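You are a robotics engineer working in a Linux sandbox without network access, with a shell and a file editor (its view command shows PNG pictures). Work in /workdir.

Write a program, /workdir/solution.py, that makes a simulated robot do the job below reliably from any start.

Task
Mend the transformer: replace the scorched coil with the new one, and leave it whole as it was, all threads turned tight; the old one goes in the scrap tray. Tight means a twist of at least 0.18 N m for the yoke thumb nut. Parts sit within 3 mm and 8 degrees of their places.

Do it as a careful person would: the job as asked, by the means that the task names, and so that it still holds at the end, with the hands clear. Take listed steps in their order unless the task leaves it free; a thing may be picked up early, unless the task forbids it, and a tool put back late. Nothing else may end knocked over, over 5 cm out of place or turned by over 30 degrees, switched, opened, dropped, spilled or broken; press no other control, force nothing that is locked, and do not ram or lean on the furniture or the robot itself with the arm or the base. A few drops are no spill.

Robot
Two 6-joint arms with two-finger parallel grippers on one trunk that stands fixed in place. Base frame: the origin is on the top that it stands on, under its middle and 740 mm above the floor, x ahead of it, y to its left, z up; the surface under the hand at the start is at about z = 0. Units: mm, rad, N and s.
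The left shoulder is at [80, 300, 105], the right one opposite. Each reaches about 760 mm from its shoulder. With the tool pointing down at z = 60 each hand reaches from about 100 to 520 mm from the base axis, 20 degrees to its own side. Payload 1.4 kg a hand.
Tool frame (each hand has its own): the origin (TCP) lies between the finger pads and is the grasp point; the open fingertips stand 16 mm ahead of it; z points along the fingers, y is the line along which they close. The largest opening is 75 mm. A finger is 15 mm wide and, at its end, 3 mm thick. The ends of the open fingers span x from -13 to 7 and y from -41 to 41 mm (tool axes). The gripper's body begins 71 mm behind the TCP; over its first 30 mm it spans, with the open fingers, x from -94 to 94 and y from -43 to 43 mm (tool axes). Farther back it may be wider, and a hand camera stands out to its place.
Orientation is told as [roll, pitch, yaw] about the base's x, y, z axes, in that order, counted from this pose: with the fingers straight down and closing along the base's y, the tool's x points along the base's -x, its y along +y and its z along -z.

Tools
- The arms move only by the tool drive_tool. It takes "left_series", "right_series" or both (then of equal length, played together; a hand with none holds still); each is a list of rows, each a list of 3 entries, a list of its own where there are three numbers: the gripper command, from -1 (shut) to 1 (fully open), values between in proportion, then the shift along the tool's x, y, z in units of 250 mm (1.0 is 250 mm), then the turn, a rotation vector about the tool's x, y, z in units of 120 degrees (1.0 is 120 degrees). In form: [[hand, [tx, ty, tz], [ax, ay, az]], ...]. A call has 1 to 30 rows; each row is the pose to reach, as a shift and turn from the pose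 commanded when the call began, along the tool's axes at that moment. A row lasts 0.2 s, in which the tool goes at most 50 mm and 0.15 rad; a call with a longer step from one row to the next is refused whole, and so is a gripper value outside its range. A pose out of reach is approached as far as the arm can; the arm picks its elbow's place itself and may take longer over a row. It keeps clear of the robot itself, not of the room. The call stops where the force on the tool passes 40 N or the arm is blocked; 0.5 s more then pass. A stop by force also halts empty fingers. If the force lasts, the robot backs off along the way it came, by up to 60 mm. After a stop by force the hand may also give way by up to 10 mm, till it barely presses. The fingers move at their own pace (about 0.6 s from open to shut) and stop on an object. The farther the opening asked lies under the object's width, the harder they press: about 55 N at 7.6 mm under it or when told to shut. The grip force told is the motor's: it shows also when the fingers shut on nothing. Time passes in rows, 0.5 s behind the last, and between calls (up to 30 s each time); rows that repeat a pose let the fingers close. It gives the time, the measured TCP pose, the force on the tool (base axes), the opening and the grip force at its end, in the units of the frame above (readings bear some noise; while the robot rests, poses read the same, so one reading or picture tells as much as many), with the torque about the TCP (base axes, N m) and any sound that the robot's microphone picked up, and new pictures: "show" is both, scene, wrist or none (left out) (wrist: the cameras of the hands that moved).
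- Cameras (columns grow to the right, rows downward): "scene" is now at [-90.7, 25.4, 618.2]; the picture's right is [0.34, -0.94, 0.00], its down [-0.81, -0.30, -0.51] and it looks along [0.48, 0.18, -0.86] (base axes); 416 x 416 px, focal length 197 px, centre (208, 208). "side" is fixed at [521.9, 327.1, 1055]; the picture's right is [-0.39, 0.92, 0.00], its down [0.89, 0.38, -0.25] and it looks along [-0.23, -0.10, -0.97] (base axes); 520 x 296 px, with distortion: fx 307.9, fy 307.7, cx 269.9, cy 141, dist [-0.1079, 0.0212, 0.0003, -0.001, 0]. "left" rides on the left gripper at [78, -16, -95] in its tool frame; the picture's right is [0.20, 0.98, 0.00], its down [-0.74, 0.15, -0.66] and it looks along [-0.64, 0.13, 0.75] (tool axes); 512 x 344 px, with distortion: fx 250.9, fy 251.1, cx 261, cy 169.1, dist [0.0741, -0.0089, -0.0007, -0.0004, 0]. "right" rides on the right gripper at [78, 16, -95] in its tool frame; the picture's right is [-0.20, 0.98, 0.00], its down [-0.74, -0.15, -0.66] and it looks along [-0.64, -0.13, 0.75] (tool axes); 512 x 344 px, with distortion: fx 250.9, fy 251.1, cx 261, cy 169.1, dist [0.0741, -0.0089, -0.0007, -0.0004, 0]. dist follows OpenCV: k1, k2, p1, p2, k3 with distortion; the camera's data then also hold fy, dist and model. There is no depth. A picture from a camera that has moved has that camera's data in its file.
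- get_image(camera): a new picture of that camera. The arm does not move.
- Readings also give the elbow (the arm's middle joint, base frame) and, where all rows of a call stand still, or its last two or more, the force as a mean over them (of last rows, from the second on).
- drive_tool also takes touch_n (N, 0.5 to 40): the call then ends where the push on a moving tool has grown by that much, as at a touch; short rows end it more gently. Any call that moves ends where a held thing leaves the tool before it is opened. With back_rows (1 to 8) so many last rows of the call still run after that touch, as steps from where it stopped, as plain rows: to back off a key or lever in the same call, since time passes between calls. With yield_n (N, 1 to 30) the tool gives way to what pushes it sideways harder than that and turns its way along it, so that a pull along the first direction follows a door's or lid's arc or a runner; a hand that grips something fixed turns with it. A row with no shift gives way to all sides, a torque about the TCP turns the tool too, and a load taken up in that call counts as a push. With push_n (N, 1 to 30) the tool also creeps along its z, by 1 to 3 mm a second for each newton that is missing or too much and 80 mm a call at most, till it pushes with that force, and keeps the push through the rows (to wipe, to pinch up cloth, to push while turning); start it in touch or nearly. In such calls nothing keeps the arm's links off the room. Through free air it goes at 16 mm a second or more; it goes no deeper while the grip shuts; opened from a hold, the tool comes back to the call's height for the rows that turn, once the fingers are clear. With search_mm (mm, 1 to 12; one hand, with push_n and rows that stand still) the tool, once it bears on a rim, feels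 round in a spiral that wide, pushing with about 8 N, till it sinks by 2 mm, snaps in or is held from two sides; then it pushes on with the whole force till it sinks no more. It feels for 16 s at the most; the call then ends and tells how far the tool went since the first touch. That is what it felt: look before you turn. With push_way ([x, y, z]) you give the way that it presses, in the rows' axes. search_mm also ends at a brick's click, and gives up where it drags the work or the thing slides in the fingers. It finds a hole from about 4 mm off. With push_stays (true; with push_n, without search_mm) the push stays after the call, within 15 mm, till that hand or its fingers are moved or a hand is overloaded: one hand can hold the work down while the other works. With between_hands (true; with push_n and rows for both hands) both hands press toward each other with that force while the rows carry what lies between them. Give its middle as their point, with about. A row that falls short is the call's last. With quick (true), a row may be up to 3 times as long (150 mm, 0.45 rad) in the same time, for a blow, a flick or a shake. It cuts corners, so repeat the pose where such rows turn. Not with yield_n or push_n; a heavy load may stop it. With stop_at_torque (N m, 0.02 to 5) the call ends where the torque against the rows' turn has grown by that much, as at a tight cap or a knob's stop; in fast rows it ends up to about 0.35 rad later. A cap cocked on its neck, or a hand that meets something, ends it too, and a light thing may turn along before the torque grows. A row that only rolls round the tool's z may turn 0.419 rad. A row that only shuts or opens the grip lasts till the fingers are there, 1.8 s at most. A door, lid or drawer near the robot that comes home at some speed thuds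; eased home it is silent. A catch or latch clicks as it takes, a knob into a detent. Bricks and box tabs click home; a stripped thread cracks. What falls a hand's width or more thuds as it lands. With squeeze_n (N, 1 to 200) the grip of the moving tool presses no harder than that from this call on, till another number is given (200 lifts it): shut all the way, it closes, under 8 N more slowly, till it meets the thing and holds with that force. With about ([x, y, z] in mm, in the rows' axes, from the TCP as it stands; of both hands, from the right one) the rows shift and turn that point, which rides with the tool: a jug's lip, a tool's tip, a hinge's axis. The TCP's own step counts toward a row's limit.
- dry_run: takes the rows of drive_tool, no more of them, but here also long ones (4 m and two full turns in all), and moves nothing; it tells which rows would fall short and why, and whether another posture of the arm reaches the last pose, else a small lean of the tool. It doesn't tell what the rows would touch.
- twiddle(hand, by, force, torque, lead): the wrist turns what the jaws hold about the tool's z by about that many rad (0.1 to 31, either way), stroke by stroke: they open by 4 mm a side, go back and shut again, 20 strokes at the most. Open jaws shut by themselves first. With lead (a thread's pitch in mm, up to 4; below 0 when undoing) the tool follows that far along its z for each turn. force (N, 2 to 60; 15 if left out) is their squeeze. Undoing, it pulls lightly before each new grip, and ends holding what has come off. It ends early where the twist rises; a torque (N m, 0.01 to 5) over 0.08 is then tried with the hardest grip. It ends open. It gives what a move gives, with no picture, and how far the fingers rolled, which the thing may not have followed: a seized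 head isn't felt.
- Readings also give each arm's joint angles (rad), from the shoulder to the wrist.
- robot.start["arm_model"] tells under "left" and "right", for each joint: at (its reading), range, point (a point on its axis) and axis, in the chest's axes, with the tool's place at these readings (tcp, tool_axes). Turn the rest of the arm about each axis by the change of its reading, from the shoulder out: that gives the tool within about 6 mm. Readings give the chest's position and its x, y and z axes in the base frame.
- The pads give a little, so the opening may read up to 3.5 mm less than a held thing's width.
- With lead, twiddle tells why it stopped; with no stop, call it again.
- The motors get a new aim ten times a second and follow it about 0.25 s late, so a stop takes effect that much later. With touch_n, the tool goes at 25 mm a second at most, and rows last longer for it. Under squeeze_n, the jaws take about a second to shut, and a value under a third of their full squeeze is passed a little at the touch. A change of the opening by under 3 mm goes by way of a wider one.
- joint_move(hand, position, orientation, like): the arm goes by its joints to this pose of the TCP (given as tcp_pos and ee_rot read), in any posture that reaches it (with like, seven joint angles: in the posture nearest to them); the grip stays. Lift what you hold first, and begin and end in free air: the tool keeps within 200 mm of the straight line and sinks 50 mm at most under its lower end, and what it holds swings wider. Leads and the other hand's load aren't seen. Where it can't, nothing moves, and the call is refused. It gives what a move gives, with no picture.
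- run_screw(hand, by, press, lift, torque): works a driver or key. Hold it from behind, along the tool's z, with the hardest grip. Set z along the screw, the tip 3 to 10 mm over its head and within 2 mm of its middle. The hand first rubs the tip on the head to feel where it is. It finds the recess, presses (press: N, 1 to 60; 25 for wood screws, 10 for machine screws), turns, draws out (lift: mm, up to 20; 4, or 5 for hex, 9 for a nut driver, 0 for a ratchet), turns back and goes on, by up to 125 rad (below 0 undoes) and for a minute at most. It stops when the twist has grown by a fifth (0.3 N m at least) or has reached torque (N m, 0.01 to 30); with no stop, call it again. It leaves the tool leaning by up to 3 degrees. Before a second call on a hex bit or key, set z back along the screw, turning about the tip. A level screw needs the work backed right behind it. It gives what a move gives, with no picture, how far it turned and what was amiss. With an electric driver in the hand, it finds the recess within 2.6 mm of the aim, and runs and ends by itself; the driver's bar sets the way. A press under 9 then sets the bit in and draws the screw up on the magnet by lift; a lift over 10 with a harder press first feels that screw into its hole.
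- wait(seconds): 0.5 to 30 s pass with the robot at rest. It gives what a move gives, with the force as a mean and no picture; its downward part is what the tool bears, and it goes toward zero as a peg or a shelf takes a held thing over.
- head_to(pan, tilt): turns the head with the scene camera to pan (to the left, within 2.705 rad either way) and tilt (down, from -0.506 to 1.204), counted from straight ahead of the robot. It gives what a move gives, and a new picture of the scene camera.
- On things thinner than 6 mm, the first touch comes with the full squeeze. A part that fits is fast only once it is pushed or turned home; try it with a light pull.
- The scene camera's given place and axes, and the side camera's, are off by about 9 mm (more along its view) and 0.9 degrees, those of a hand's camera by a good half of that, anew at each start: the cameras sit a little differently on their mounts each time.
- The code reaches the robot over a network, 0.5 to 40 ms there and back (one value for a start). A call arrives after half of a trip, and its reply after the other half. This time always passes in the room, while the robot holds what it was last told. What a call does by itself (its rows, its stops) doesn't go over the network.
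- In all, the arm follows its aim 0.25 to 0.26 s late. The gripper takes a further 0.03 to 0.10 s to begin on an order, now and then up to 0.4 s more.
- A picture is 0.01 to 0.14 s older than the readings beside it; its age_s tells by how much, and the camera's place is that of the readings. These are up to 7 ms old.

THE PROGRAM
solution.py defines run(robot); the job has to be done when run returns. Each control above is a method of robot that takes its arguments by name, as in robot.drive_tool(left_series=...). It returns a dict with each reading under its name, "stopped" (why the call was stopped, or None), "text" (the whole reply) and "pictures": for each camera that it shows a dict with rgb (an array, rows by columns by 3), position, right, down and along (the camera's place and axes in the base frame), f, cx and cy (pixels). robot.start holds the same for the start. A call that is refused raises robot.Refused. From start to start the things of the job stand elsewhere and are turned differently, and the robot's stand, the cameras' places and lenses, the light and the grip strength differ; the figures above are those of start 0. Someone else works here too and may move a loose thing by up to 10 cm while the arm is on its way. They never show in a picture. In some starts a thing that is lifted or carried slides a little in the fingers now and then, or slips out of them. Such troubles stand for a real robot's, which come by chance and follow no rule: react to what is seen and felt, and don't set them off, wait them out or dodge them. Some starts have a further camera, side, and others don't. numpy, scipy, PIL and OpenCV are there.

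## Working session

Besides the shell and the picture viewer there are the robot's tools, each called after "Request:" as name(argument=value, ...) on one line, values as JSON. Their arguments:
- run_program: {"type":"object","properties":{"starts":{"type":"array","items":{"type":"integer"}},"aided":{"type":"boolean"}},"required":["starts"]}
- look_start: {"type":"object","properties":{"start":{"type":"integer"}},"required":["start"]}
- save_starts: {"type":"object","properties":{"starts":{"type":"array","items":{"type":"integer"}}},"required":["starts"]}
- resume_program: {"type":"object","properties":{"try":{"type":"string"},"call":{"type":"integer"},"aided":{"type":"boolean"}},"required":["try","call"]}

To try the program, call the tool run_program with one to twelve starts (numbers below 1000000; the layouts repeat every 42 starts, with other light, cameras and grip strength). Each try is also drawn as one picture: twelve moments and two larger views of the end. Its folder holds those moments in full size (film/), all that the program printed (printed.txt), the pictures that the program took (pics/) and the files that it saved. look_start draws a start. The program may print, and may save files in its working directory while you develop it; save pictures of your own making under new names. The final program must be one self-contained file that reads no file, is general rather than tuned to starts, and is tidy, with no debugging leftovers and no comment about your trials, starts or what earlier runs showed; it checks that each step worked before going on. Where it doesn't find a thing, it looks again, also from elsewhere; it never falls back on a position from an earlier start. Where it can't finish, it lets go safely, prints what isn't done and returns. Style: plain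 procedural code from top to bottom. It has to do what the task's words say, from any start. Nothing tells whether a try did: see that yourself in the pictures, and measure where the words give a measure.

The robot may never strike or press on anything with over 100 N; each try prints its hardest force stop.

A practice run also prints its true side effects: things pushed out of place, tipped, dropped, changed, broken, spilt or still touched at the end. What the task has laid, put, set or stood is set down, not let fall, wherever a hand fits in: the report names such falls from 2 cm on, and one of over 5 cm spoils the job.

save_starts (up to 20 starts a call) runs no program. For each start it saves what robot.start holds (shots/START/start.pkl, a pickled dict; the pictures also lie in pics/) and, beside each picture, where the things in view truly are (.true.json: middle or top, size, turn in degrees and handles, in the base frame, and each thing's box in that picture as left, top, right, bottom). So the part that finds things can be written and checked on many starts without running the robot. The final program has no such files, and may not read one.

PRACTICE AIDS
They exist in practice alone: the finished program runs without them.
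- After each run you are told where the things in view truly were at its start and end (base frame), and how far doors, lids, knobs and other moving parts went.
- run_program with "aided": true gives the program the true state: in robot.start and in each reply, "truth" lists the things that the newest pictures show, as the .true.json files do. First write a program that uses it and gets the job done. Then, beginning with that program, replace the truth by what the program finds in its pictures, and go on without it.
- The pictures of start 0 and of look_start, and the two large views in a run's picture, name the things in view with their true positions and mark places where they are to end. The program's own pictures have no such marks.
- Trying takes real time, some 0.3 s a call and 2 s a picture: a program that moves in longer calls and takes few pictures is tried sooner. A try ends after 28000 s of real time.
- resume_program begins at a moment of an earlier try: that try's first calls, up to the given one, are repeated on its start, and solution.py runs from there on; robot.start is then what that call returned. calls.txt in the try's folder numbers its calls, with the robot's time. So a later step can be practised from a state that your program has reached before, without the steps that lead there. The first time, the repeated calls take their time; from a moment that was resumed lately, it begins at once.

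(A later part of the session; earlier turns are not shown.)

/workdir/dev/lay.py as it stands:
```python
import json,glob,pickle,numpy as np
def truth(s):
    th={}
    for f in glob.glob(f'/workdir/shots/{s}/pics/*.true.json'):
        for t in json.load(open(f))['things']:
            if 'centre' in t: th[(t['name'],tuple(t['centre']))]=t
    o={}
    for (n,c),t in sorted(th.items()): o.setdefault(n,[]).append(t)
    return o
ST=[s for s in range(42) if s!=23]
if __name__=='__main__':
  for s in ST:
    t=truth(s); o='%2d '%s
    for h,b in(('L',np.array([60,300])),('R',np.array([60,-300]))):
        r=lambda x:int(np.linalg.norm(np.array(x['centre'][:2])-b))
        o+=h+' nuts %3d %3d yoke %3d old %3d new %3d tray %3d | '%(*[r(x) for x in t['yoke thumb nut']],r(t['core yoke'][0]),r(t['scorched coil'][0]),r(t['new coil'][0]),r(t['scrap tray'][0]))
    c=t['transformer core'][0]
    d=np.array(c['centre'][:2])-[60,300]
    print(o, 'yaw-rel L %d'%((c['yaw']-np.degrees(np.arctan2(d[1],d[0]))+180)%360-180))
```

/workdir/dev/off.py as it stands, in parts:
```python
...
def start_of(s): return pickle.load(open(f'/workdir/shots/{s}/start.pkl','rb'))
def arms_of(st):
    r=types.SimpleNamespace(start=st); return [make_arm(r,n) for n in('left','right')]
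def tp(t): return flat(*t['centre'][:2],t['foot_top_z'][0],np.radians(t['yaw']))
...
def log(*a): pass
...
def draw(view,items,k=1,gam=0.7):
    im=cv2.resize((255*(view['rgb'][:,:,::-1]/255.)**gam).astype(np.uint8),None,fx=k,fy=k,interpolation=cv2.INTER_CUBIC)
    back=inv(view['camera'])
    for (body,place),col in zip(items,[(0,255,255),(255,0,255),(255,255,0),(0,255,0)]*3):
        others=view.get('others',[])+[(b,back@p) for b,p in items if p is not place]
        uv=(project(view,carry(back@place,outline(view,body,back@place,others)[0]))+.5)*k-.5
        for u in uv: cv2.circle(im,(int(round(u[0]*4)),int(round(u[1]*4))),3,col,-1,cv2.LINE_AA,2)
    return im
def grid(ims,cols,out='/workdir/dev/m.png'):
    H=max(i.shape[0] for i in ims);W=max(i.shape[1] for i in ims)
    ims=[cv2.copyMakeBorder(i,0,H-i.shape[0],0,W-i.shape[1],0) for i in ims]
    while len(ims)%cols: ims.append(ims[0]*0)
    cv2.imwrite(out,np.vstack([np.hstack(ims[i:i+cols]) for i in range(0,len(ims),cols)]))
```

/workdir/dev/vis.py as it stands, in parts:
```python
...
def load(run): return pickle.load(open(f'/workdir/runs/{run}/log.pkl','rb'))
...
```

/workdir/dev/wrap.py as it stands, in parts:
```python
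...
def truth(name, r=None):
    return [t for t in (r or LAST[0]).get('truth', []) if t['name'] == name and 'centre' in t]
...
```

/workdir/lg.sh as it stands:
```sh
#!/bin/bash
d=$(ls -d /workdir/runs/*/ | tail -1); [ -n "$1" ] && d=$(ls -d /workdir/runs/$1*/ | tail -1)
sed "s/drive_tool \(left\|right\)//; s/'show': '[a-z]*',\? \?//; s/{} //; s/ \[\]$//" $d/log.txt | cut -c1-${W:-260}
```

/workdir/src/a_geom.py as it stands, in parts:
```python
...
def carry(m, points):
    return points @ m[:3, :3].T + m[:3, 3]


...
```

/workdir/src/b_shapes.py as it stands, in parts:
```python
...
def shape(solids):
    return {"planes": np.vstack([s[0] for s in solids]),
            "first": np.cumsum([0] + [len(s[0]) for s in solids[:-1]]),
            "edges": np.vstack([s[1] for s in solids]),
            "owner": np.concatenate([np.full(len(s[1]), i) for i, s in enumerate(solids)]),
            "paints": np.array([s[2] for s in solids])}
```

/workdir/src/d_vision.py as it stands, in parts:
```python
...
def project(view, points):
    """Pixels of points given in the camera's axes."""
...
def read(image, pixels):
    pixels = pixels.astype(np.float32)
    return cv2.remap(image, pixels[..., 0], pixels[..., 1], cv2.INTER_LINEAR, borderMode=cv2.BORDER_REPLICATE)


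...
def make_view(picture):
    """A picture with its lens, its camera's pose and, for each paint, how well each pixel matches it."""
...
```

```bash
cd /workdir; ls runs | tail -4; for d in $(ls -d runs/* | tail -4); do grep -E "^(view|real)" $d/log.txt | tr '\n' ' '; echo; done; W=200 ./lg.sh | head -40
```

```text
017_start11
017_start21
017_start3
017_start6
view True [-0.1 -0.9 -0.2 | -0.1 0.1 0.2] view True [0.3 1.1 -0.6 | -0.1 -0.1 0.2] view True [0.3 -0.1 -0.2 | -0.0 0.1 -0.0] view True [-0.4 0.2 0.9 | -0.0 -0.3 -0.2] view True [1.7 -1.2 0.3 | -0.1 0.5 0.2] view True [-2.1 1.1 -0.9 | 0.0 -0.2 -0.3] view True [0.5 0.8 -0.5 | 0.0 0.2 -0.1] view True [-0.2 -1.0 -0.5 | 0.1 -0.1 0.3] view True [1.0 0.7 0.2 | 0.3 0.0 -0.1] view True [-2.6 0.7 -1.0 | 0.1 -0.1 -0.2] view True [0.1 0.6 -0.9 | -0.1 -0.2 0.2] view True [0.1 -2.3 -0.3 | 0.1 -0.2 -0.1] real 41.0589120388031 
view True [0.6 2.5 -0.1 | -0.4 -0.0 0.0] view True [-1.0 -0.5 -0.8 | 0.5 -0.4 -0.3] view True [-0.5 0.2 1.0 | -0.1 0.1 -0.0] view True [-1.9 0.4 -2.0 | -0.2 -0.6 -0.5] view True [-3.1 1.0 3.4 | -0.2 0.9 0.1] view True [0.2 -0.4 -0.4 | 0.1 -0.1 0.3] view False [29.8 -59.3 -16.0 | -6.5 -6.2 70.6] view False [17.3 -50.2 -12.5 | -3.2 -6.7 23.2] view True [0.9 -0.9 -1.0 | 0.0 -0.1 0.2] view True [2.4 2.4 0.8 | -0.2 0.4 -0.7] view True [-4.6 1.4 -0.9 | -0.2 -0.8 -0.2] view True [0.8 1.1 -0.2 | -0.1 0.3 0.4] real 42.15789747238159 
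view True [0.3 -0.5 -0.6 | -0.1 0.1 0.2] view True [0.0 1.4 -0.4 | 0.1 -0.2 -0.1] view True [1.1 0.6 0.2 | -0.2 0.3 -0.3] view True [-0.2 -0.1 1.2 | -0.2 -0.1 -0.1] view True [-0.3 -0.5 -0.2 | 0.2 0.2 0.3] view True [-1.6 0.4 -0.6 | -0.1 -0.4 0.0] view True [-0.2 1.3 0.4 | -0.0 0.1 -0.1] view True [0.6 -1.2 -0.4 | 0.2 -0.1 0.2] view True [-0.2 -0.2 -0.5 | 0.1 -0.1 0.0] view True [-1.9 -0.8 0.4 | 0.2 -0.2 0.1] view True [1.8 0.7 0.0 | -0.1 0.2 -0.2] view True [-0.0 -0.2 0.1 | -0.1 0.0 -0.2] real 41.422688007354736 
view True [1.4 -0.6 1.1 | -0.5 0.1 0.1] view True [-0.5 1.4 -1.4 | 0.1 -0.3 -0.2] view True [0.7 -0.0 -0.9 | -0.0 -0.2 -0.1] view True [-0.6 0.5 0.8 | -0.3 0.4 0.2] view True [-0.8 -0.9 -0.4 | 0.1 -0.1 -0.3] view True [-1.3 1.2 0.5 | -0.1 -0.4 -0.1] view True [-1.1 4.1 -0.0 | -0.6 -0.0 -0.0] view True [1.6 -1.5 -0.2 | 0.2 -0.0 0.3] view True [1.2 0.3 -1.1 | 0.3 0.2 0.0] view True [0.4 1.2 2.2 | -0.1 0.4 -0.8] view True [0.7 -1.9 -1.9 | 0.1 -0.4 0.7] view True [-1.4 -0.8 -0.2 | 0.2 -0.3 0.2] real 41.32248854637146 
#1  16 t 3.8 p [234.3, 301.5, 176.1] [-0.159, -0.012, 1.502] F [1.6, -1.2, 1.1] T [0.0, -0.03, -0.03] gap 74.9 0.1
#2  1 t 4.5 p [234.3, 301.5, 176.0] [-0.159, -0.012, 1.502] F [1.5, -0.2, 1.8] T [0.03, -0.02, -0.04] gap 74.9 0.1
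view True [1.4 -0.6 1.1 | -0.5 0.1 0.1]
#3  10 t 7.1 p [235.8, 298.8, 173.6] [-0.101, -0.104, 0.752] F [-1.7, 0.5, -2.0] T [-0.03, 0.03, 0.0] gap 74.9 0.0
#4  1 t 7.8 p [235.8, 298.7, 173.7] [-0.101, -0.104, 0.752] F [-1.2, 0.2, -2.0] T [-0.02, 0.0, 0.03] gap 74.9 0.0
view True [-0.5 1.4 -1.4 | 0.1 -0.3 -0.2]
#5  10 t 10.4 p [235.8, 300.1, 174.2] [0.0, -0.147, -0.002] F [-1.7, 1.1, -0.5] T [-0.05, 0.02, 0.03] gap 74.9 0.0
#6  1 t 11.2 p [235.8, 300.1, 174.2] [0.0, -0.147, -0.002] F [-1.8, 1.3, -2.3] T [-0.06, 0.02, -0.01] gap 74.9 0.0
view True [0.7 -0.0 -0.9 | -0.0 -0.2 -0.1]
#7  11 t 14.0 p [198.4, 194.2, 175.7] [-0.005, -0.157, -0.646] F [0.8, -0.4, 0.6] T [-0.01, 0.03, -0.04] gap 74.9 0.1
#8  1 t 14.7 p [198.4, 194.2, 175.7] [-0.005, -0.157, -0.646] F [1.3, -0.3, 1.0] T [-0.05, 0.05, 0.0] gap 74.9 0.0
view True [-0.6 0.5 0.8 | -0.3 0.4 0.2]
#9  12 t 17.7 p [107.5, 132.4, 174.5] [0.003, -0.148, -1.305] F [1.7, 2.1, -1.2] T [-0.02, -0.03, -0.01] gap 74.9 0.1
#10  1 t 18.4 p [107.5, 132.4, 174.5] [0.003, -0.148, -1.305] F [0.4, 2.2, -2.8] T [-0.01, 0.02, -0.02] gap 74.9 0.0
view True [-0.8 -0.9 -0.4 | 0.1 -0.1 -0.3]
#11  9 t 20.8 p [106.1, 133.0, 175.3] [0.084, -0.119, -1.906] F [1.3, -1.8, 2.0] T [0.04, -0.01, 0.03] gap 74.9 0.0
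#12  1 t 21.5 p [106.1, 133.1, 175.3] [0.084, -0.117, -1.906] F [0.5, -2.1, 1.3] T [-0.01, 0.03, 0.02] gap 74.9 0.2
view True [-1.3 1.2 0.5 | -0.1 -0.4 -0.1]
#13  16 t 25.3 p [230.9, -299.1, 174.4] [0.14, -0.01, -1.501] F [1.5, 1.4, 1.5] T [-0.02, 0.06, 0.04] gap 74.9 0.1
#14  1 t 26.0 p [230.9, -299.1, 174.4] [0.14, -0.01, -1.501] F [1.2, 0.8, 1.3] T [0.01, 0.03, 0.02] gap 74.9 0.0
view True [-1.1 4.1 -0.0 | -0.6 -0.0 -0.0]
#15  10 t 28.7 p [237.2, -299.9, 175.1] [0.105, -0.11, -0.752] F [-1.6, -0.3, -1.6] T [0.04, 0.0, -0.01] gap 74.9 0.0
#16  1 t 29.4 p [237.2, -299.9, 175.1] [0.105, -0.11, -0.751] F [-1.6, -0.5, -2.1] T [0.04, 0.03, -0.06] gap 74.9 0.0
view True [1.6 -1.5 -0.2 | 0.2 -0.0 0.3]
#17  10 t 32.0 p [236.3, -300.2, 174.1] [0.005, -0.154, 0.0] F [-1.4, -0.4, -1.1] T [0.06, 0.06, 0.0] gap 74.9 0.1
#18  1 t 32.7 p [236.4, -300.2, 174.1] [0.005, -0.154, 0.0] F [-1.8, -0.3, -1.4] T [0.03, 0.01, 0.0] gap 74.9 0.1
view True [1.2 0.3 -1.1 | 0.3 0.2 0.0]
#19  12 t 35.7 p [200.2, -194.9, 177.2] [0.001, -0.157, 0.635] F [0.3, -0.6, 0.3] T [0.01, -0.02, -0.01] gap 74.9 0.1
#20  1 t 36.5 p [200.1, -194.9, 177.2] [0.001, -0.157, 0.635] F [1.4, 0.3, 1.0] T [0.01, 0.01, -0.01] gap 74.9 0.1
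view True [0.4 1.2 2.2 | -0.1 0.4 -0.8]
#21  12 t 39.5 p [105.2, -129.9, 173.2] [0.0, -0.143, 1.313] F [1.4, -0.4, 1.3] T [0.03, -0.02, 0.02] gap 74.9 0.1
#22  1 t 40.2 p [105.2, -129.9, 173.2] [0.0, -0.143, 1.313] F [0.1, -0.6, 0.2] T [0.01, -0.02, 0.01] gap 74.9 0.0
view True [0.7 -1.9 -1.9 | 0.1 -0.4 0.7]
#23  9 t 42.6 p [106.6, -132.8, 174.6] [-0.082, -0.119, 1.908] F [0.5, 1.3, 0.5] T [0.01, 0.02, -0.04] gap 74.9 0.1
#24  1 t 43.3 p [106.5, -132.8, 174.6] [-0.082, -0.119, 1.908] F [0.2, 0.2, -0.3] T [0.0, 0.04, 0.01] gap 74.9 0.0
view True [-1.4 -0.8 -0.2 | 0.2 -0.3 0.2]
real 41.32248854637146
```

```bash
cd /workdir
W=330 ./lg.sh 017_start21 | sed -n 19,30p; python3 - <<'E'
import pickle
for s in (3,6,21):
    L=pickle.load(open(f'/workdir/runs/017_start{s}/log.pkl','rb'))
    print(s,[(c['n'],t['centre'][:2],t['yaw']) for c in L for t in c['r'].get('truth',[]) if t['name']=='leaflet' and c['n']>9 and c['n']%2==0])
E
```

```text
#13  17 t 23.4 p [279.4, -250.2, 159.7] [0.011, 0.0, -0.264] F [-1.5, 0.8, -1.3] T [0.01, -0.02, -0.03] gap 75.0 0.1 ['the right forearm leant on something, up to 18 N', 'stopped in row 6 (right hand): the arm was blocked; the commanded pose is now the measured one']
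#14  1 t 24.1 p [279.4, -250.2, 159.7] [0.011, 0.0, -0.264] F [-1.3, 0.5, -0.2] T [0.0, 0.01, 0.0] gap 75.0 0.2
view False [29.8 -59.3 -16.0 | -6.5 -6.2 70.6]
#15  8 t 25.4 p [268.6, -258.2, 163.6] [0.019, -0.016, -0.344] F [-1.6, -0.4, -0.8] T [-0.01, 0.01, -0.02] gap 75.0 0.1 ['the right forearm leant on something, up to 15 N', 'stopped in row 4 (right hand): the arm was blocked; the commanded pose is now the measured one']
#16  1 t 26.1 p [268.6, -258.2, 163.7] [0.019, -0.016, -0.344] F [-0.7, 0.3, -1.2] T [0.01, 0.01, 0.01] gap 75.0 0.1
view False [17.3 -50.2 -12.5 | -3.2 -6.7 23.2]
#17  8 t 28.4 p [236.1, -298.9, 174.2] [0.0, -0.148, 0.003] F [1.7, 0.4, 1.0] T [0.02, 0.02, 0.0] gap 75.0 0.1
#18  1 t 29.1 p [236.1, -298.9, 174.1] [0.0, -0.148, 0.003] F [1.8, 0.8, 2.1] T [0.03, 0.0, -0.02] gap 75.0 0.1
view True [0.9 -0.9 -1.0 | 0.0 -0.1 0.2]
#19  11 t 31.9 p [202.6, -194.5, 176.2] [-0.001, -0.157, 0.637] F [3.1, 0.4, 0.7] T [0.05, 0.07, -0.11] gap 74.8 0.0
#20  1 t 32.6 p [202.6, -194.5, 176.2] [-0.001, -0.157, 0.637] F [1.6, -0.3, 0.9] T [0.05, 0.05, -0.14] gap 74.8 0.1
view True [2.4 2.4 0.8 | -0.2 0.4 -0.7]
3 [(10, [465.0, -81.0], -145.0), (12, [465.0, -81.0], -145.0), (14, [465.0, -81.0], -145.0), (16, [465.0, -81.0], -145.0), (18, [465.0, -81.0], -145.0), (20, [467.0, -79.0], -146.0), (22, [467.0, -79.0], -146.0), (24, [467.0, -79.0], -146.0)]
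6 [(10, [488.0, -23.0], -135.0), (12, [488.0, -23.0], -135.0), (14, [483.0, -22.0], -137.0), (16, [483.0, -22.0], -137.0), (18, [483.0, -22.0], -137.0), (20, [483.0, -22.0], -137.0), (22, [483.0, -22.0], -137.0), (24, [483.0, -22.0], -137.0)]
21 [(10, [426.0, -32.0], -138.0), (12, [426.0, -32.0], -138.0), (14, [425.0, -31.0], -138.0), (16, [425.0, -31.0], -138.0), (18, [425.0, -31.0], -138.0), (20, [393.0, 18.0], -146.0), (22, [384.0, 26.0], -148.0), (24, [407.0, -10.0], -148.0)]
```

View /workdir/runs/017_start21/film.png

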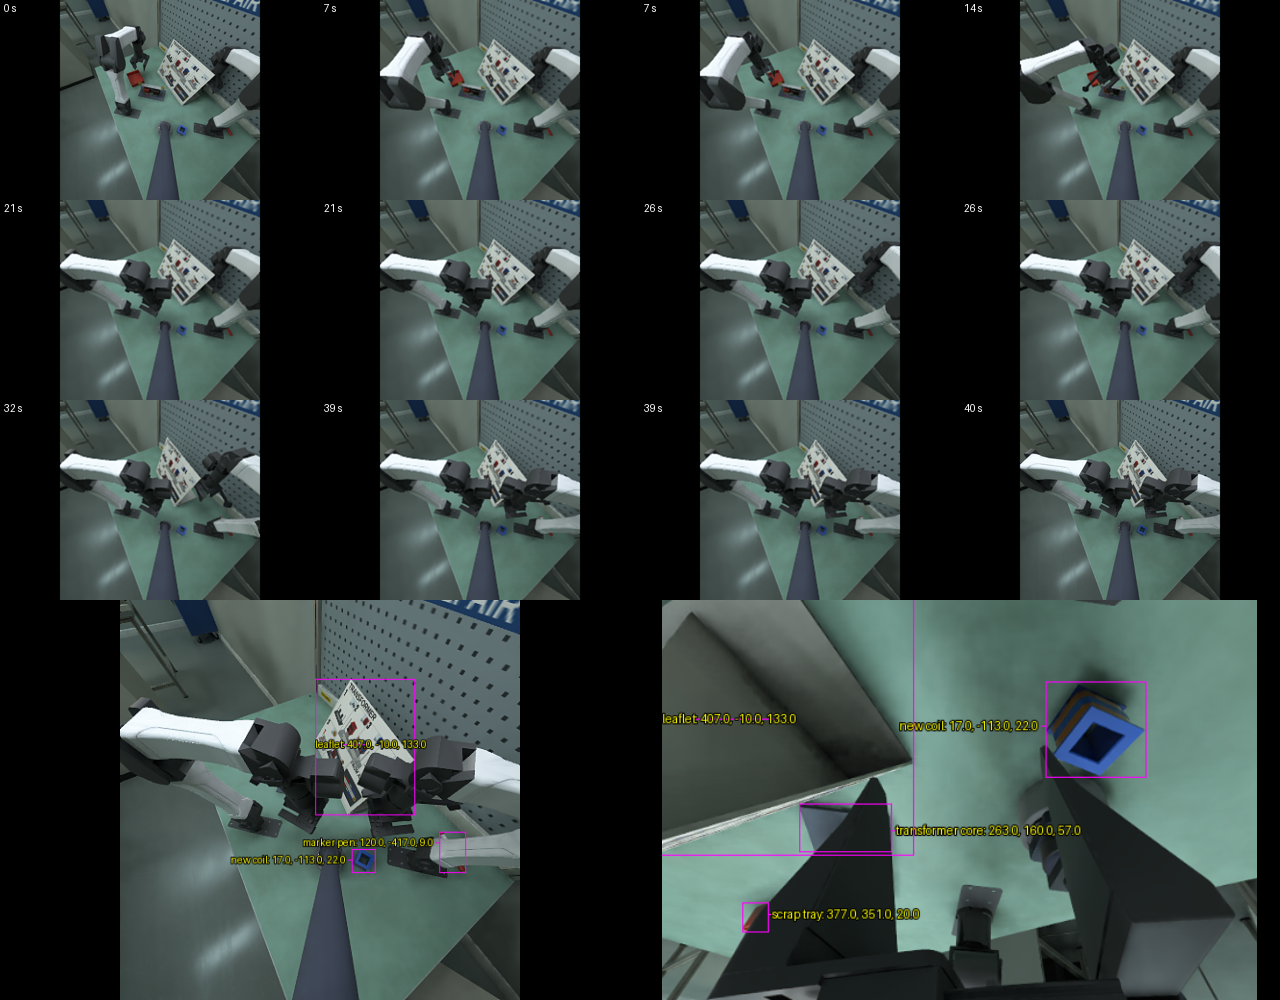

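```bash
cd /workdir && cat > dev/t10.py <<'E'
exec(open('/workdir/dev/off.py').read())
ims=[]
for s,cam in ((21,'side'),(6,'side'),(3,'side'),(8,'scene'),(7,'scene'),(36,'side')):
    st=start_of(s); v=make_view(st['pictures'][cam]); t=lay.truth(s); Lf=tp(t['leaflet'][0])
    k=600/v['rgb'].shape[1]; im=draw(v,[],k)
    def line(a,b,col):
        p=project(v,carry(inv(v['camera'])@Lf,np.linspace(a,b,20)))*k
        cv2.polylines(im,[p.astype(np.int32)],False,col,1)
    for u in(-210,210):
        tri=[(u,-96.5,0),(u,38,265),(u,96.5,0)]
        for i in range(3): line(tri[i],tri[(i+1)%3],(0,255,255))
    for vv,z in((-96.5,0),(38,265),(96.5,0)): line((-210,vv,z),(210,vv,z),(0,255,255))
    for vv,c in((150,(0,0,255)),(200,(255,0,255))): line((-400,vv,0),(700,vv,0),c)
    ims.append(im[:420]); print(s,carry(inv(Lf),np.array([60,-300,0.])),carry(inv(Lf),np.array(st['right_tcp_pos'])))
grid(ims,3)
E
python3 dev/t10.py
```

```text
21 [451.32 -45.74   0.  ] [234.29  70.55 120.4 ]
6 [ 498.51 -106.77    0.  ] [209.23  68.09 130.9 ]
3 [457.37 -52.9    0.  ] [252.7   86.13 293.3 ]
8 [ 514. -473.    0.] [ 510.6 -135.9  120.7]
7 [ 526.6  -228.02    0.  ] [340.27 -67.85 125.6 ]
36 [591.36 -16.14   0.  ] [282.55 117.4  122.8 ]
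```

View /workdir/dev/m.png

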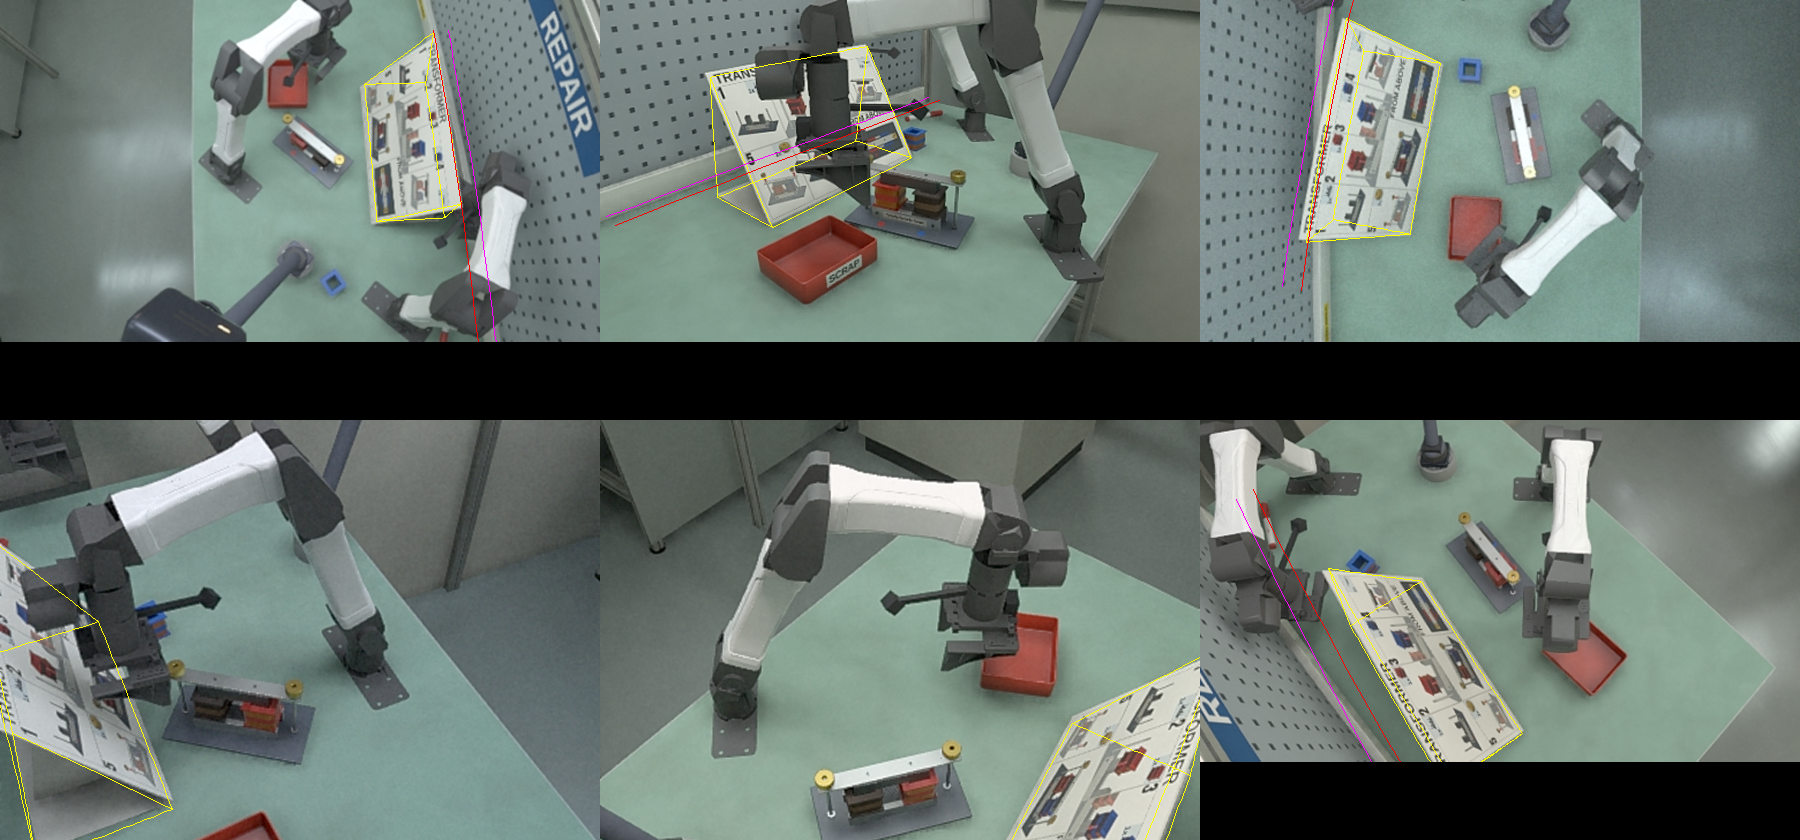

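```bash
cd /workdir && cat > dev/t11.py <<'E'
exec(open('/workdir/dev/off.py').read())
ims=[]
L,R=arms_of(start_of(0)); print(carry(inv(L['tool']),L['points'])); print(L['axes']@L['tool'][:3,:3]); print(L['tool'])
BOX=[((-94,0),(-45,45),(-101,-71)),((-76,-12),(-32,32),(-200,-101)),((-140,-76),(-32,32),(-220,-150)),((64,94),(-31,-1),(-110,-80)),((-52,8),(-62,62),(-62,-50))]
for s,cam in ((7,'scene'),(6,'side'),(10,'scene'),(8,'scene'),(20,'scene'),(15,'scene'),(6,'scene'),(3,'scene')):
    st=start_of(s); v=make_view(st['pictures'][cam]); A=arms_of(st)[0]; T=inv(v['camera'])@A['read']
    k=3; im=draw(v,[],k,0.55)
    for b in BOX:
        c=np.array([(x,y,z) for x in b[0] for y in b[1] for z in b[2]],float); p=((project(v,carry(T,c))+.5)*k).astype(int)
        for i in range(8):
            for j in range(i):
                if bin(i^j).count('1')==1: cv2.line(im,tuple(p[i]),tuple(p[j]),(0,255,255),1)
    m=(project(v,carry(T,np.array([-30,0,-100.])))*k).astype(int)
    im=cv2.copyMakeBorder(im,300,300,300,300,0)[m[1]+300-260:m[1]+300+240,m[0]+300-230:m[0]+300+230]
    ims.append(im)
grid(ims,4)
E
python3 dev/t11.py
```

```text
[[ 335.74    4.79   67.5 ]
 [ 316.48    4.33   26.25]
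 [ 206.86    1.9  -213.95]
 [ -44.01   -0.45 -240.23]
 [ -83.54   -0.37 -166.22]
 [ -43.96   -0.01 -131.01]]
[[-0.02  0.01  1.  ]
 [-0.01  1.   -0.01]
 [-0.01  1.   -0.01]
 [-0.01  1.   -0.01]
 [-1.   -0.01 -0.  ]
 [-0.   -0.   -1.  ]]
[[ -1.    -0.    -0.02 396.9 ]
 [ -0.     1.    -0.01 296.  ]
 [  0.02  -0.01  -1.   125.4 ]
 [  0.     0.     0.     1.  ]]
```

View /workdir/dev/m.png

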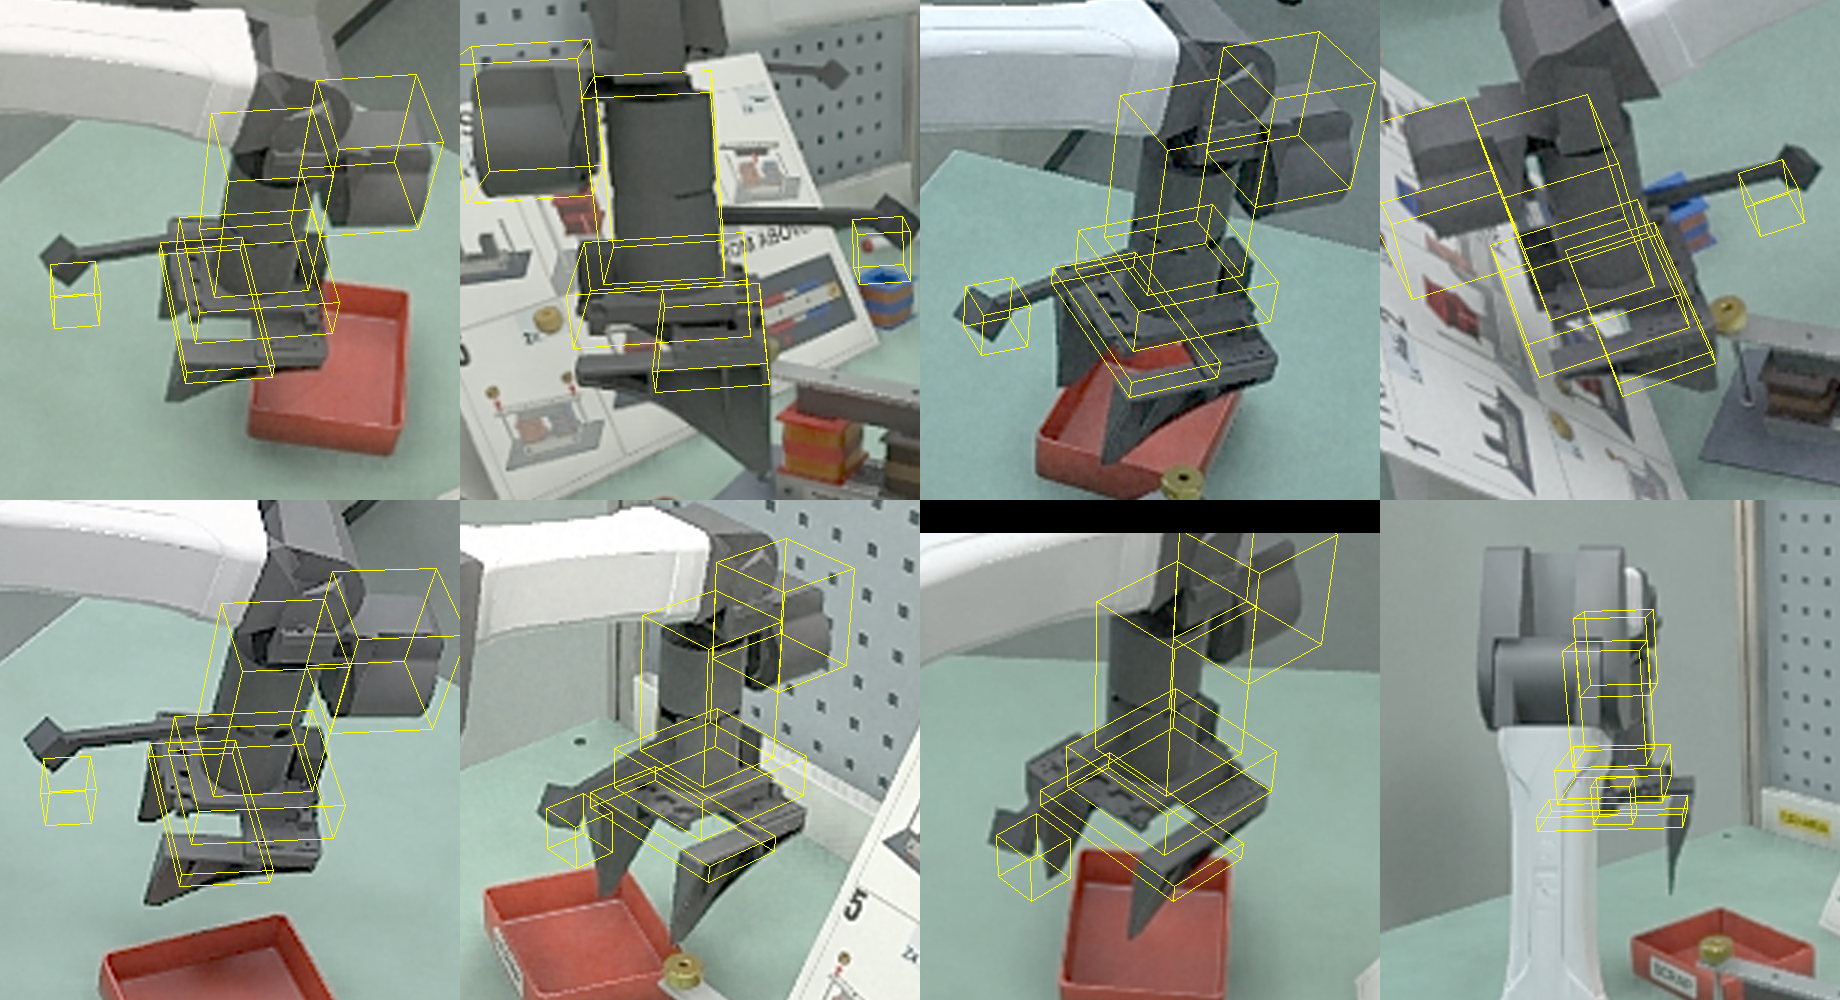

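```bash
cd /workdir
ls runs; cat dev/x4.py dev/x5.py | head -90; for r in 012 013 014; do echo == $r; W=150 ./lg.sh $r | grep -v "^#" | cut -c1-170 | head -50; done
```

```text
002_start1
005_start0
006_start0
007_start1
007_start10
007_start17
007_start2
007_start3
007_start7
008_start0
009_start0
010_start0
011_start0
012_start0
013_start0
014_start0
015_start0
016_start0
017_start11
017_start21
017_start3
017_start6
def main(robot):
    t0 = time.time()
    arm, core, rise = restore(robot, '011_start0', 49)
    side = 1
    p = carry(core, np.array([side * STUD_X, 0, 150])); az = azim(arm, p)
    A = 1.85
    held = pose((0.2, 0.2, 21.7), DOWN_AXES)
    def see(tag=''):
        nonlocal core, held
        v = look(arm)
        c, found, _ = locate(v, transformer(nuts=(-side,)), core, (1, 1, 0, 0, 0, 0.005), others=[(NUT, arm['pose'] @ held)])
        n, f2, _ = locate(v, NUT, arm['pose'] @ held, (1.5, 1.5, 1.5, 0.03, .03, 0), (0,) * 6, others=[(transformer(nuts=(-side,)), c)])
        overlay(v, [(transformer(nuts=(-side,)), c), (NUT, n)], 'core')
        held = inv(arm['pose']) @ n; core = c
        e = twist_of(inv(c @ pose((side * STUD_X, 0, STRAP_TOP))) @ n)
        log(tag, 'core', show(c), round(found, 2), 'nut', six(e), round(f2, 2), 'in hand', six(twist_of(held @ pose(axes=DOWN_AXES))), [(t['centre'], t['yaw']) for t in truth('yoke thumb nut') if t['centre'][0] < 200])
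        return e
    def at(z, a, d=(0, 0)):
        R = core[:3, :3] @ turn(UP * (az + a - yaw_of(core))) @ DOWN_AXES
        return pose(carry(core, np.array([side * STUD_X + d[0], d[1], z])) - R @ held[:3, 3], R)
    def go(T, n=3, **kw):
        P = arm['pose']; drive(arm, (lambda a: a + a[-1:])(lead(arm, [between(P, T, (k + 1) / n) for k in range(n)])), **kw); log('   miss', six(err(arm, T)))
    see()
    for d in ((1, 0), (0, -2), (-3, 0)):
        go(at(120, A, d)); go(at(116, A, d)); see('above %s' % (d,))
        go(at(105, A, d), 5); see('down')
    go(at(120, A, (3, 0))); go(at(115, A, (3, 0))); see('above')
    drive(arm, [arm['aim']] * 3, push_n=6, search_mm=5); see('searched')
    go(at(120, A)); go(at(116, A)); see('above')
    go(at(105, A), 5); see('down')
    checkpoint(arm, core, held)
    log('real', time.time() - t0)
def main(robot):
    t0 = time.time()
    arm, core, held0 = restore(robot, '012_start0', 75)
    side = 1
    p = carry(core, np.array([side * STUD_X, 0, 150])); az = azim(arm, p)
    A = 1.85
    held = pose((0.2, 0.2, 21.7), DOWN_AXES)
    def see(tag=''):
        nonlocal core, held
        v = look(arm)
        c, found, _ = locate(v, transformer(nuts=(-side,)), core, (1, 1, 0, 0, 0, 0.005), others=[(NUT, arm['pose'] @ held)])
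        n, f2, _ = locate(v, NUT, arm['pose'] @ held, (1.5, 1.5, 1.5, 0.03, .03, 0), (0,) * 6, others=[(transformer(nuts=(-side,)), c)])
        overlay(v, [(transformer(nuts=(-side,)), c), (NUT, n)], 'core')
        held = inv(arm['pose']) @ n; core = c
        e = twist_of(inv(c @ pose((side * STUD_X, 0, STRAP_TOP))) @ n)
        log(tag, 'core', show(c), round(found, 2), 'nut', six(e), round(f2, 2), 'in hand', six(twist_of(held @ pose(axes=DOWN_AXES))), [(t['centre'], t['yaw']) for t in truth('yoke thumb nut') if t['centre'][0] < 200])
        return e
    def at(z, a, d=(0, 0)):
        R = core[:3, :3] @ turn(UP * (az + a - yaw_of(core))) @ DOWN_AXES
        return pose(carry(core, np.array([side * STUD_X + d[0], d[1], z])) - R @ held[:3, 3], R)
    def go(T, n=3, **kw):
        P = arm['pose']; drive(arm, (lambda a: a + a[-1:])(lead(arm, [between(P, T, (k + 1) / n) for k in range(n)])), **kw); log('   miss', six(err(arm, T)))
    held = held0
    N = 10; z = 107.0
    def nut(): return [(t['centre'], t['yaw']) for t in truth('yoke thumb nut') if t['centre'][0] < 200]
    for k in range(9):
        aims = lead(arm, [at(z - (2 if k < 2 else 0) - 0.59 * (a + A) / (2 * A), -a) for a in np.linspace(-A, A, N + 1)[1:]])
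        drive(arm, [arm['aim']] + aims, [0] * (N + 1), quick=True)
        z -= 0.59
        log('  turned', z, six(err(arm, at(z, -A))), nut())
        if k % 4 == 0: see()
        aims = lead(arm, [at(z, a) for a in np.linspace(-A, A, N + 1)[1:]])
        drive(arm, [arm['aim']] + aims, [38] * (N + 1), quick=True)
    checkpoint(arm, core, held)
    set_gap(arm, 0)
    a = A
    for k in range(3):
        aims = lead(arm, [at(z, b) for b in np.linspace(A, -A, 30)[1:]])
        drive(arm, aims, stop_at_torque=0.25)
        log(nut())
        if arm['stopped']: break
        z -= 0.59
        aims = lead(arm, [at(z, a) for a in np.linspace(-A, A, N + 1)[1:]])
        drive(arm, [arm['aim']] + aims, [38] * (N + 1), quick=True)
        set_gap(arm, 0)
    for k in range(8):
        r = drive(arm, [arm['aim'] @ twist([0, 0, 0, 0, 0, 0.025])] * 3)
        log('lag', (solve(arm, arm['aim'], arm['joints']) - arm['joints']) * 1000, r['left_torque'], nut())
        if r['left_torque'][2] > 0.45: break
    see()
    set_gap(arm, 40)
    log('real', time.time() - t0)
== 012
 core (231.7 126.3 -0.9 | yaw -172.5 lean 0.3) 0.95 nut [0.5 -0.8 10.6 | -0.9 -0.4 -146.3] 0.82 in hand [0.3 0.3 21.6 | -0.1 -0.0 0.0] [([145.0, 116.0
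   miss [1.0 -0.2 -1.2 | -0.0 0.5 -0.0]
   miss [0.7 -0.1 -1.6 | -0.0 0.5 -0.1]
above (1, 0) core (232.1 126.4 -1.2 | yaw -172.5 lean 0.3) 0.95 nut [0.3 -0.2 11.7 | -0.6 -0.1 -147.0] 0.77 in hand [0.3 0.3 21.6 | -0.1 0.0 -0.0] [([
   miss [0.9 0.1 1.9 | -0.1 0.4 0.0]
down core (232.2 126.4 -1.0 | yaw -172.3 lean 0.3) 0.96 nut [0.2 -0.6 3.9 | -0.5 -0.2 -147.0] 0.87 in hand [0.4 0.3 21.5 | -0.2 0.0 -0.0] [([145.0, 11
   miss [0.2 1.1 -1.8 | 0.2 0.4 0.1]
   miss [0.5 -0.9 -1.9 | 0.2 0.4 0.1]
above (0, -2) core (232.5 126.9 -1.0 | yaw -172.3 lean 0.3) 0.94 nut [0.4 -2.9 11.1 | -0.4 -0.7 -146.9] 0.77 in hand [0.4 0.4 21.5 | -0.2 0.0 0.0] [([
   miss [0.5 -1.6 6.8 | -0.6 0.0 0.0]
down core (232.2 126.6 -1.3 | yaw -172.4 lean 0.4) 0.94 nut [0.3 -3.6 9.0 | -0.2 0.6 -146.9] 0.91 in hand [0.5 0.4 21.4 | -0.2 0.0 -0.0] [([145.0, 119
   miss [0.1 -1.8 -1.4 | 0.4 0.1 0.0]
   miss [-0.6 -1.0 -0.7 | 0.2 0.2 -0.1]
above (-3, 0) core (232.4 126.8 -0.8 | yaw -172.4 lean 0.2) 0.95 nut [-2.1 -0.5 11.8 | 0.4 -0.6 -147.0] 0.79 in hand [0.4 0.4 21.5 | -0.3 0.1 -0.0] [(
   miss [-0.5 -1.0 6.7 | -0.8 -0.1 0.1]
down core (232.3 126.6 -1.2 | yaw -172.3 lean 0.4) 0.96 nut [-1.9 -0.3 9.0 | 0.2 0.7 -146.9] 0.86 in hand [0.4 0.4 21.4 | -0.4 0.2 -0.0] [([148.0, 116
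   miss [-1.1 0.3 -0.2 | 0.2 -0.1 -0.0]
   miss [-0.5 -0.9 -1.2 | 0.5 -0.0 0.0]
above core (232.3 126.8 -0.9 | yaw -172.4 lean 0.3) 0.95 nut [4.0 -0.5 10.6 | 0.7 -1.0 -146.9] 0.77 in hand [0.5 0.4 21.4 | -0.4 0.1 -0.0] [([142.0, 1
searched core (231.5 126.4 -0.9 | yaw -172.6 lean 0.4) 0.96 nut [1.0 -0.1 4.0 | 2.5 0.5 -146.6] 0.93 in hand [0.6 0.4 21.0 | -0.5 -0.4 0.0] [([145.0, 
   miss [0.3 0.6 -0.9 | -0.0 0.4 0.1]
   miss [0.7 -0.2 -1.3 | 0.3 0.5 0.3]
above core (232.1 126.5 -0.8 | yaw -172.5 lean 0.3) 0.94 nut [0.1 -0.6 11.6 | -0.9 -1.4 -146.6] 0.82 in hand [0.6 0.4 21.0 | -0.5 -0.4 0.0] [([146.0, 
   miss [0.2 -0.6 2.0 | 0.2 0.3 0.1]
down core (232.7 127.2 -0.9 | yaw -172.3 lean 0.2) 0.95 nut [0.6 -0.5 4.1 | -0.3 -1.0 -146.8] 0.89 in hand [0.6 0.4 21.1 | -0.4 -0.3 0.0] [([145.0, 11
CHECKPOINT 75
real 67.05707693099976
== 013
  turned 106.41 [2.1 0.1 -3.3 | 0.1 -0.4 -20.9] [([145.0, 116.0, 113.0], 84.0)]
 core (232.2 127.1 0.8 | yaw -172.5 lean 0.0) 0.88 nut [1.2 -0.1 -0.2 | 0.6 -0.1 -19.3] 0.97 in hand [0.3 0.4 20.2 | -0.4 -0.2 0.0] [([145.0, 116.0, 1
  turned 105.82 [0.6 -0.1 1.8 | 1.0 -1.2 -20.5] [([145.0, 116.0, 112.0], -128.0)]
  turned 105.22999999999999 [-0.3 -0.6 3.1 | 1.0 -1.2 -20.4] [([145.0, 116.0, 112.0], 21.0)]
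  turned 104.63999999999999 [-0.7 0.3 3.5 | 1.2 -1.1 -19.5] [([145.0, 116.0, 111.0], 171.0)]
  turned 104.04999999999998 [21.4 -2.5 0.2 | 4.4 4.1 66.2] [([145.0, 116.0, 111.0], 144.0)]
 core (231.8 126.1 0.1 | yaw -172.4 lean 0.3) 0.74 nut [5.4 19.6 4.2 | 4.7 -3.5 67.5] 0.08 in hand [0.4 0.5 20.2 | -0.4 -0.2 0.0] [([145.0, 116.0, 111
REFUSED drive_tool row 2 steps farther than a row can; nothing moved
Traceback (most recent call last):
  File "solution.py", line 593, in run
    try: main(Spy(robot))
         ~~~~^^^^^^^^^^^^
  File "solution.py", line 652, in main
    drive(arm, [arm['aim']] + aims, [38] * (N + 1), quick=True)
    ~~~~~^^^^^^^^^^^^^^^^^^^^^^^^^^^^^^^^^^^^^^^^^^^^^^^^^^^^^^
  File "solution.py", line 439, in drive
    reply = arm["robot"].drive_tool(**{arm["name"] + "_series": rows}, **options)
  File "solution.py", line 546, in call
    try: r = getattr(s.r, name)(**kw)
             ~~~~~~~~~~~~~~~~~~^^^^^^
Refused: row 2 steps farther than a row can; nothing moved

== 014
  turned 106.41 [1.3 -0.9 1.6 | 0.7 0.2 -0.4] [([145.0, 116.0, 116.0], -1.0)]
 core (232.8 126.0 0.7 | yaw -172.5 lean 0.1) 0.91 nut [0.9 0.4 4.0 | 0.9 -0.3 1.2] 0.97 in hand [0.5 0.5 21.1 | -0.2 0.1 0.0] [([145.0, 116.0, 116.0]
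  turned 105.82 [1.2 -0.2 0.9 | 0.3 0.2 0.0] [([145.0, 116.0, 116.0], 147.0)]
  turned 105.22999999999999 [2.7 0.0 0.4 | 0.4 0.3 0.3] [([145.0, 116.0, 115.0], -65.0)]
  turned 104.63999999999999 [2.2 -0.4 1.1 | 0.3 0.0 0.2] [([145.0, 116.0, 115.0], 83.0)]
  turned 104.04999999999998 [1.2 -0.1 0.7 | 0.3 0.4 0.1] [([145.0, 116.0, 114.0], -129.0)]
 core (232.8 125.8 1.3 | yaw -172.6 lean 0.2) 0.9 nut [1.0 0.3 1.2 | 0.4 0.0 1.5] 0.98 in hand [1.1 0.5 21.2 | -0.1 0.3 0.0] [([145.0, 116.0, 114.0], 
  turned 103.45999999999998 [0.8 -0.3 0.6 | 0.3 0.1 0.2] [([145.0, 116.0, 113.0], 20.0)]
  turned 102.86999999999998 [0.9 -0.3 0.4 | 0.2 0.3 0.2] [([145.0, 116.0, 113.0], 168.0)]
  turned 102.27999999999997 [1.4 -0.3 -0.2 | 0.3 0.3 0.2] [([145.0, 116.0, 112.0], -43.0)]
  turned 101.68999999999997 [2.2 -0.0 0.6 | 0.4 0.7 0.0] [([145.0, 116.0, 112.0], 105.0)]
 core (232.8 125.7 1.2 | yaw -172.7 lean 0.2) 0.89 nut [1.2 0.4 -1.3 | 0.5 -0.6 1.6] 0.95 in hand [2.7 0.5 22.0 | -0.1 -0.0 0.0] [([145.0, 116.0, 112.
CHECKPOINT 96
[([145.0, 116.0, 111.0], -107.0)]
[([145.0, 116.0, 111.0], -173.0)]
lag [  1.64   2.09  -1.8   -0.2    0.1  -20.35] [-0.04, 0.08, 0.07] [([145.0, 116.0, 111.0], -173.0)]
lag [  5.19   3.29  -2.84  -0.24   0.25 -37.8 ] [0.15, 0.03, 0.15] [([145.0, 116.0, 111.0], -173.0)]
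lag [  8.14   5.3   -4.58   0.21   1.34 -50.85] [0.31, -0.06, 0.26] [([145.0, 116.0, 111.0], -174.0)]
lag [  9.66   8.07  -6.29   1.68   1.62 -57.3 ] [0.26, -0.07, 0.36] [([145.0, 116.0, 111.0], -174.0)]
lag [  9.48   8.12  -6.32   1.56   1.25 -59.5 ] [0.18, -0.06, 0.33] [([145.0, 116.0, 111.0], -176.0)]
lag [ 11.    10.47  -8.06   4.     2.58 -63.95] [0.3, -0.04, 0.38] [([145.0, 116.0, 111.0], -177.0)]
lag [ 11.34  10.36  -7.94   3.9    2.23 -66.61] [0.28, -0.01, 0.36] [([145.0, 116.0, 111.0], -178.0)]
lag [ 14.02   7.42  -5.53   1.6    5.41 -67.97] [0.11, -0.17, 0.39] [([145.0, 116.0, 111.0], -179.0)]
 core (231.8 125.5 -0.0 | yaw -172.9 lean 0.2) 0.94 nut [0.0 0.7 -2.2 | 0.8 -0.3 140.7] 0.93 in hand [3.5 0.4 22.4 | -0.2 0.1 0.0] [([145.0, 116.0, 11
real 107.35774660110474
```

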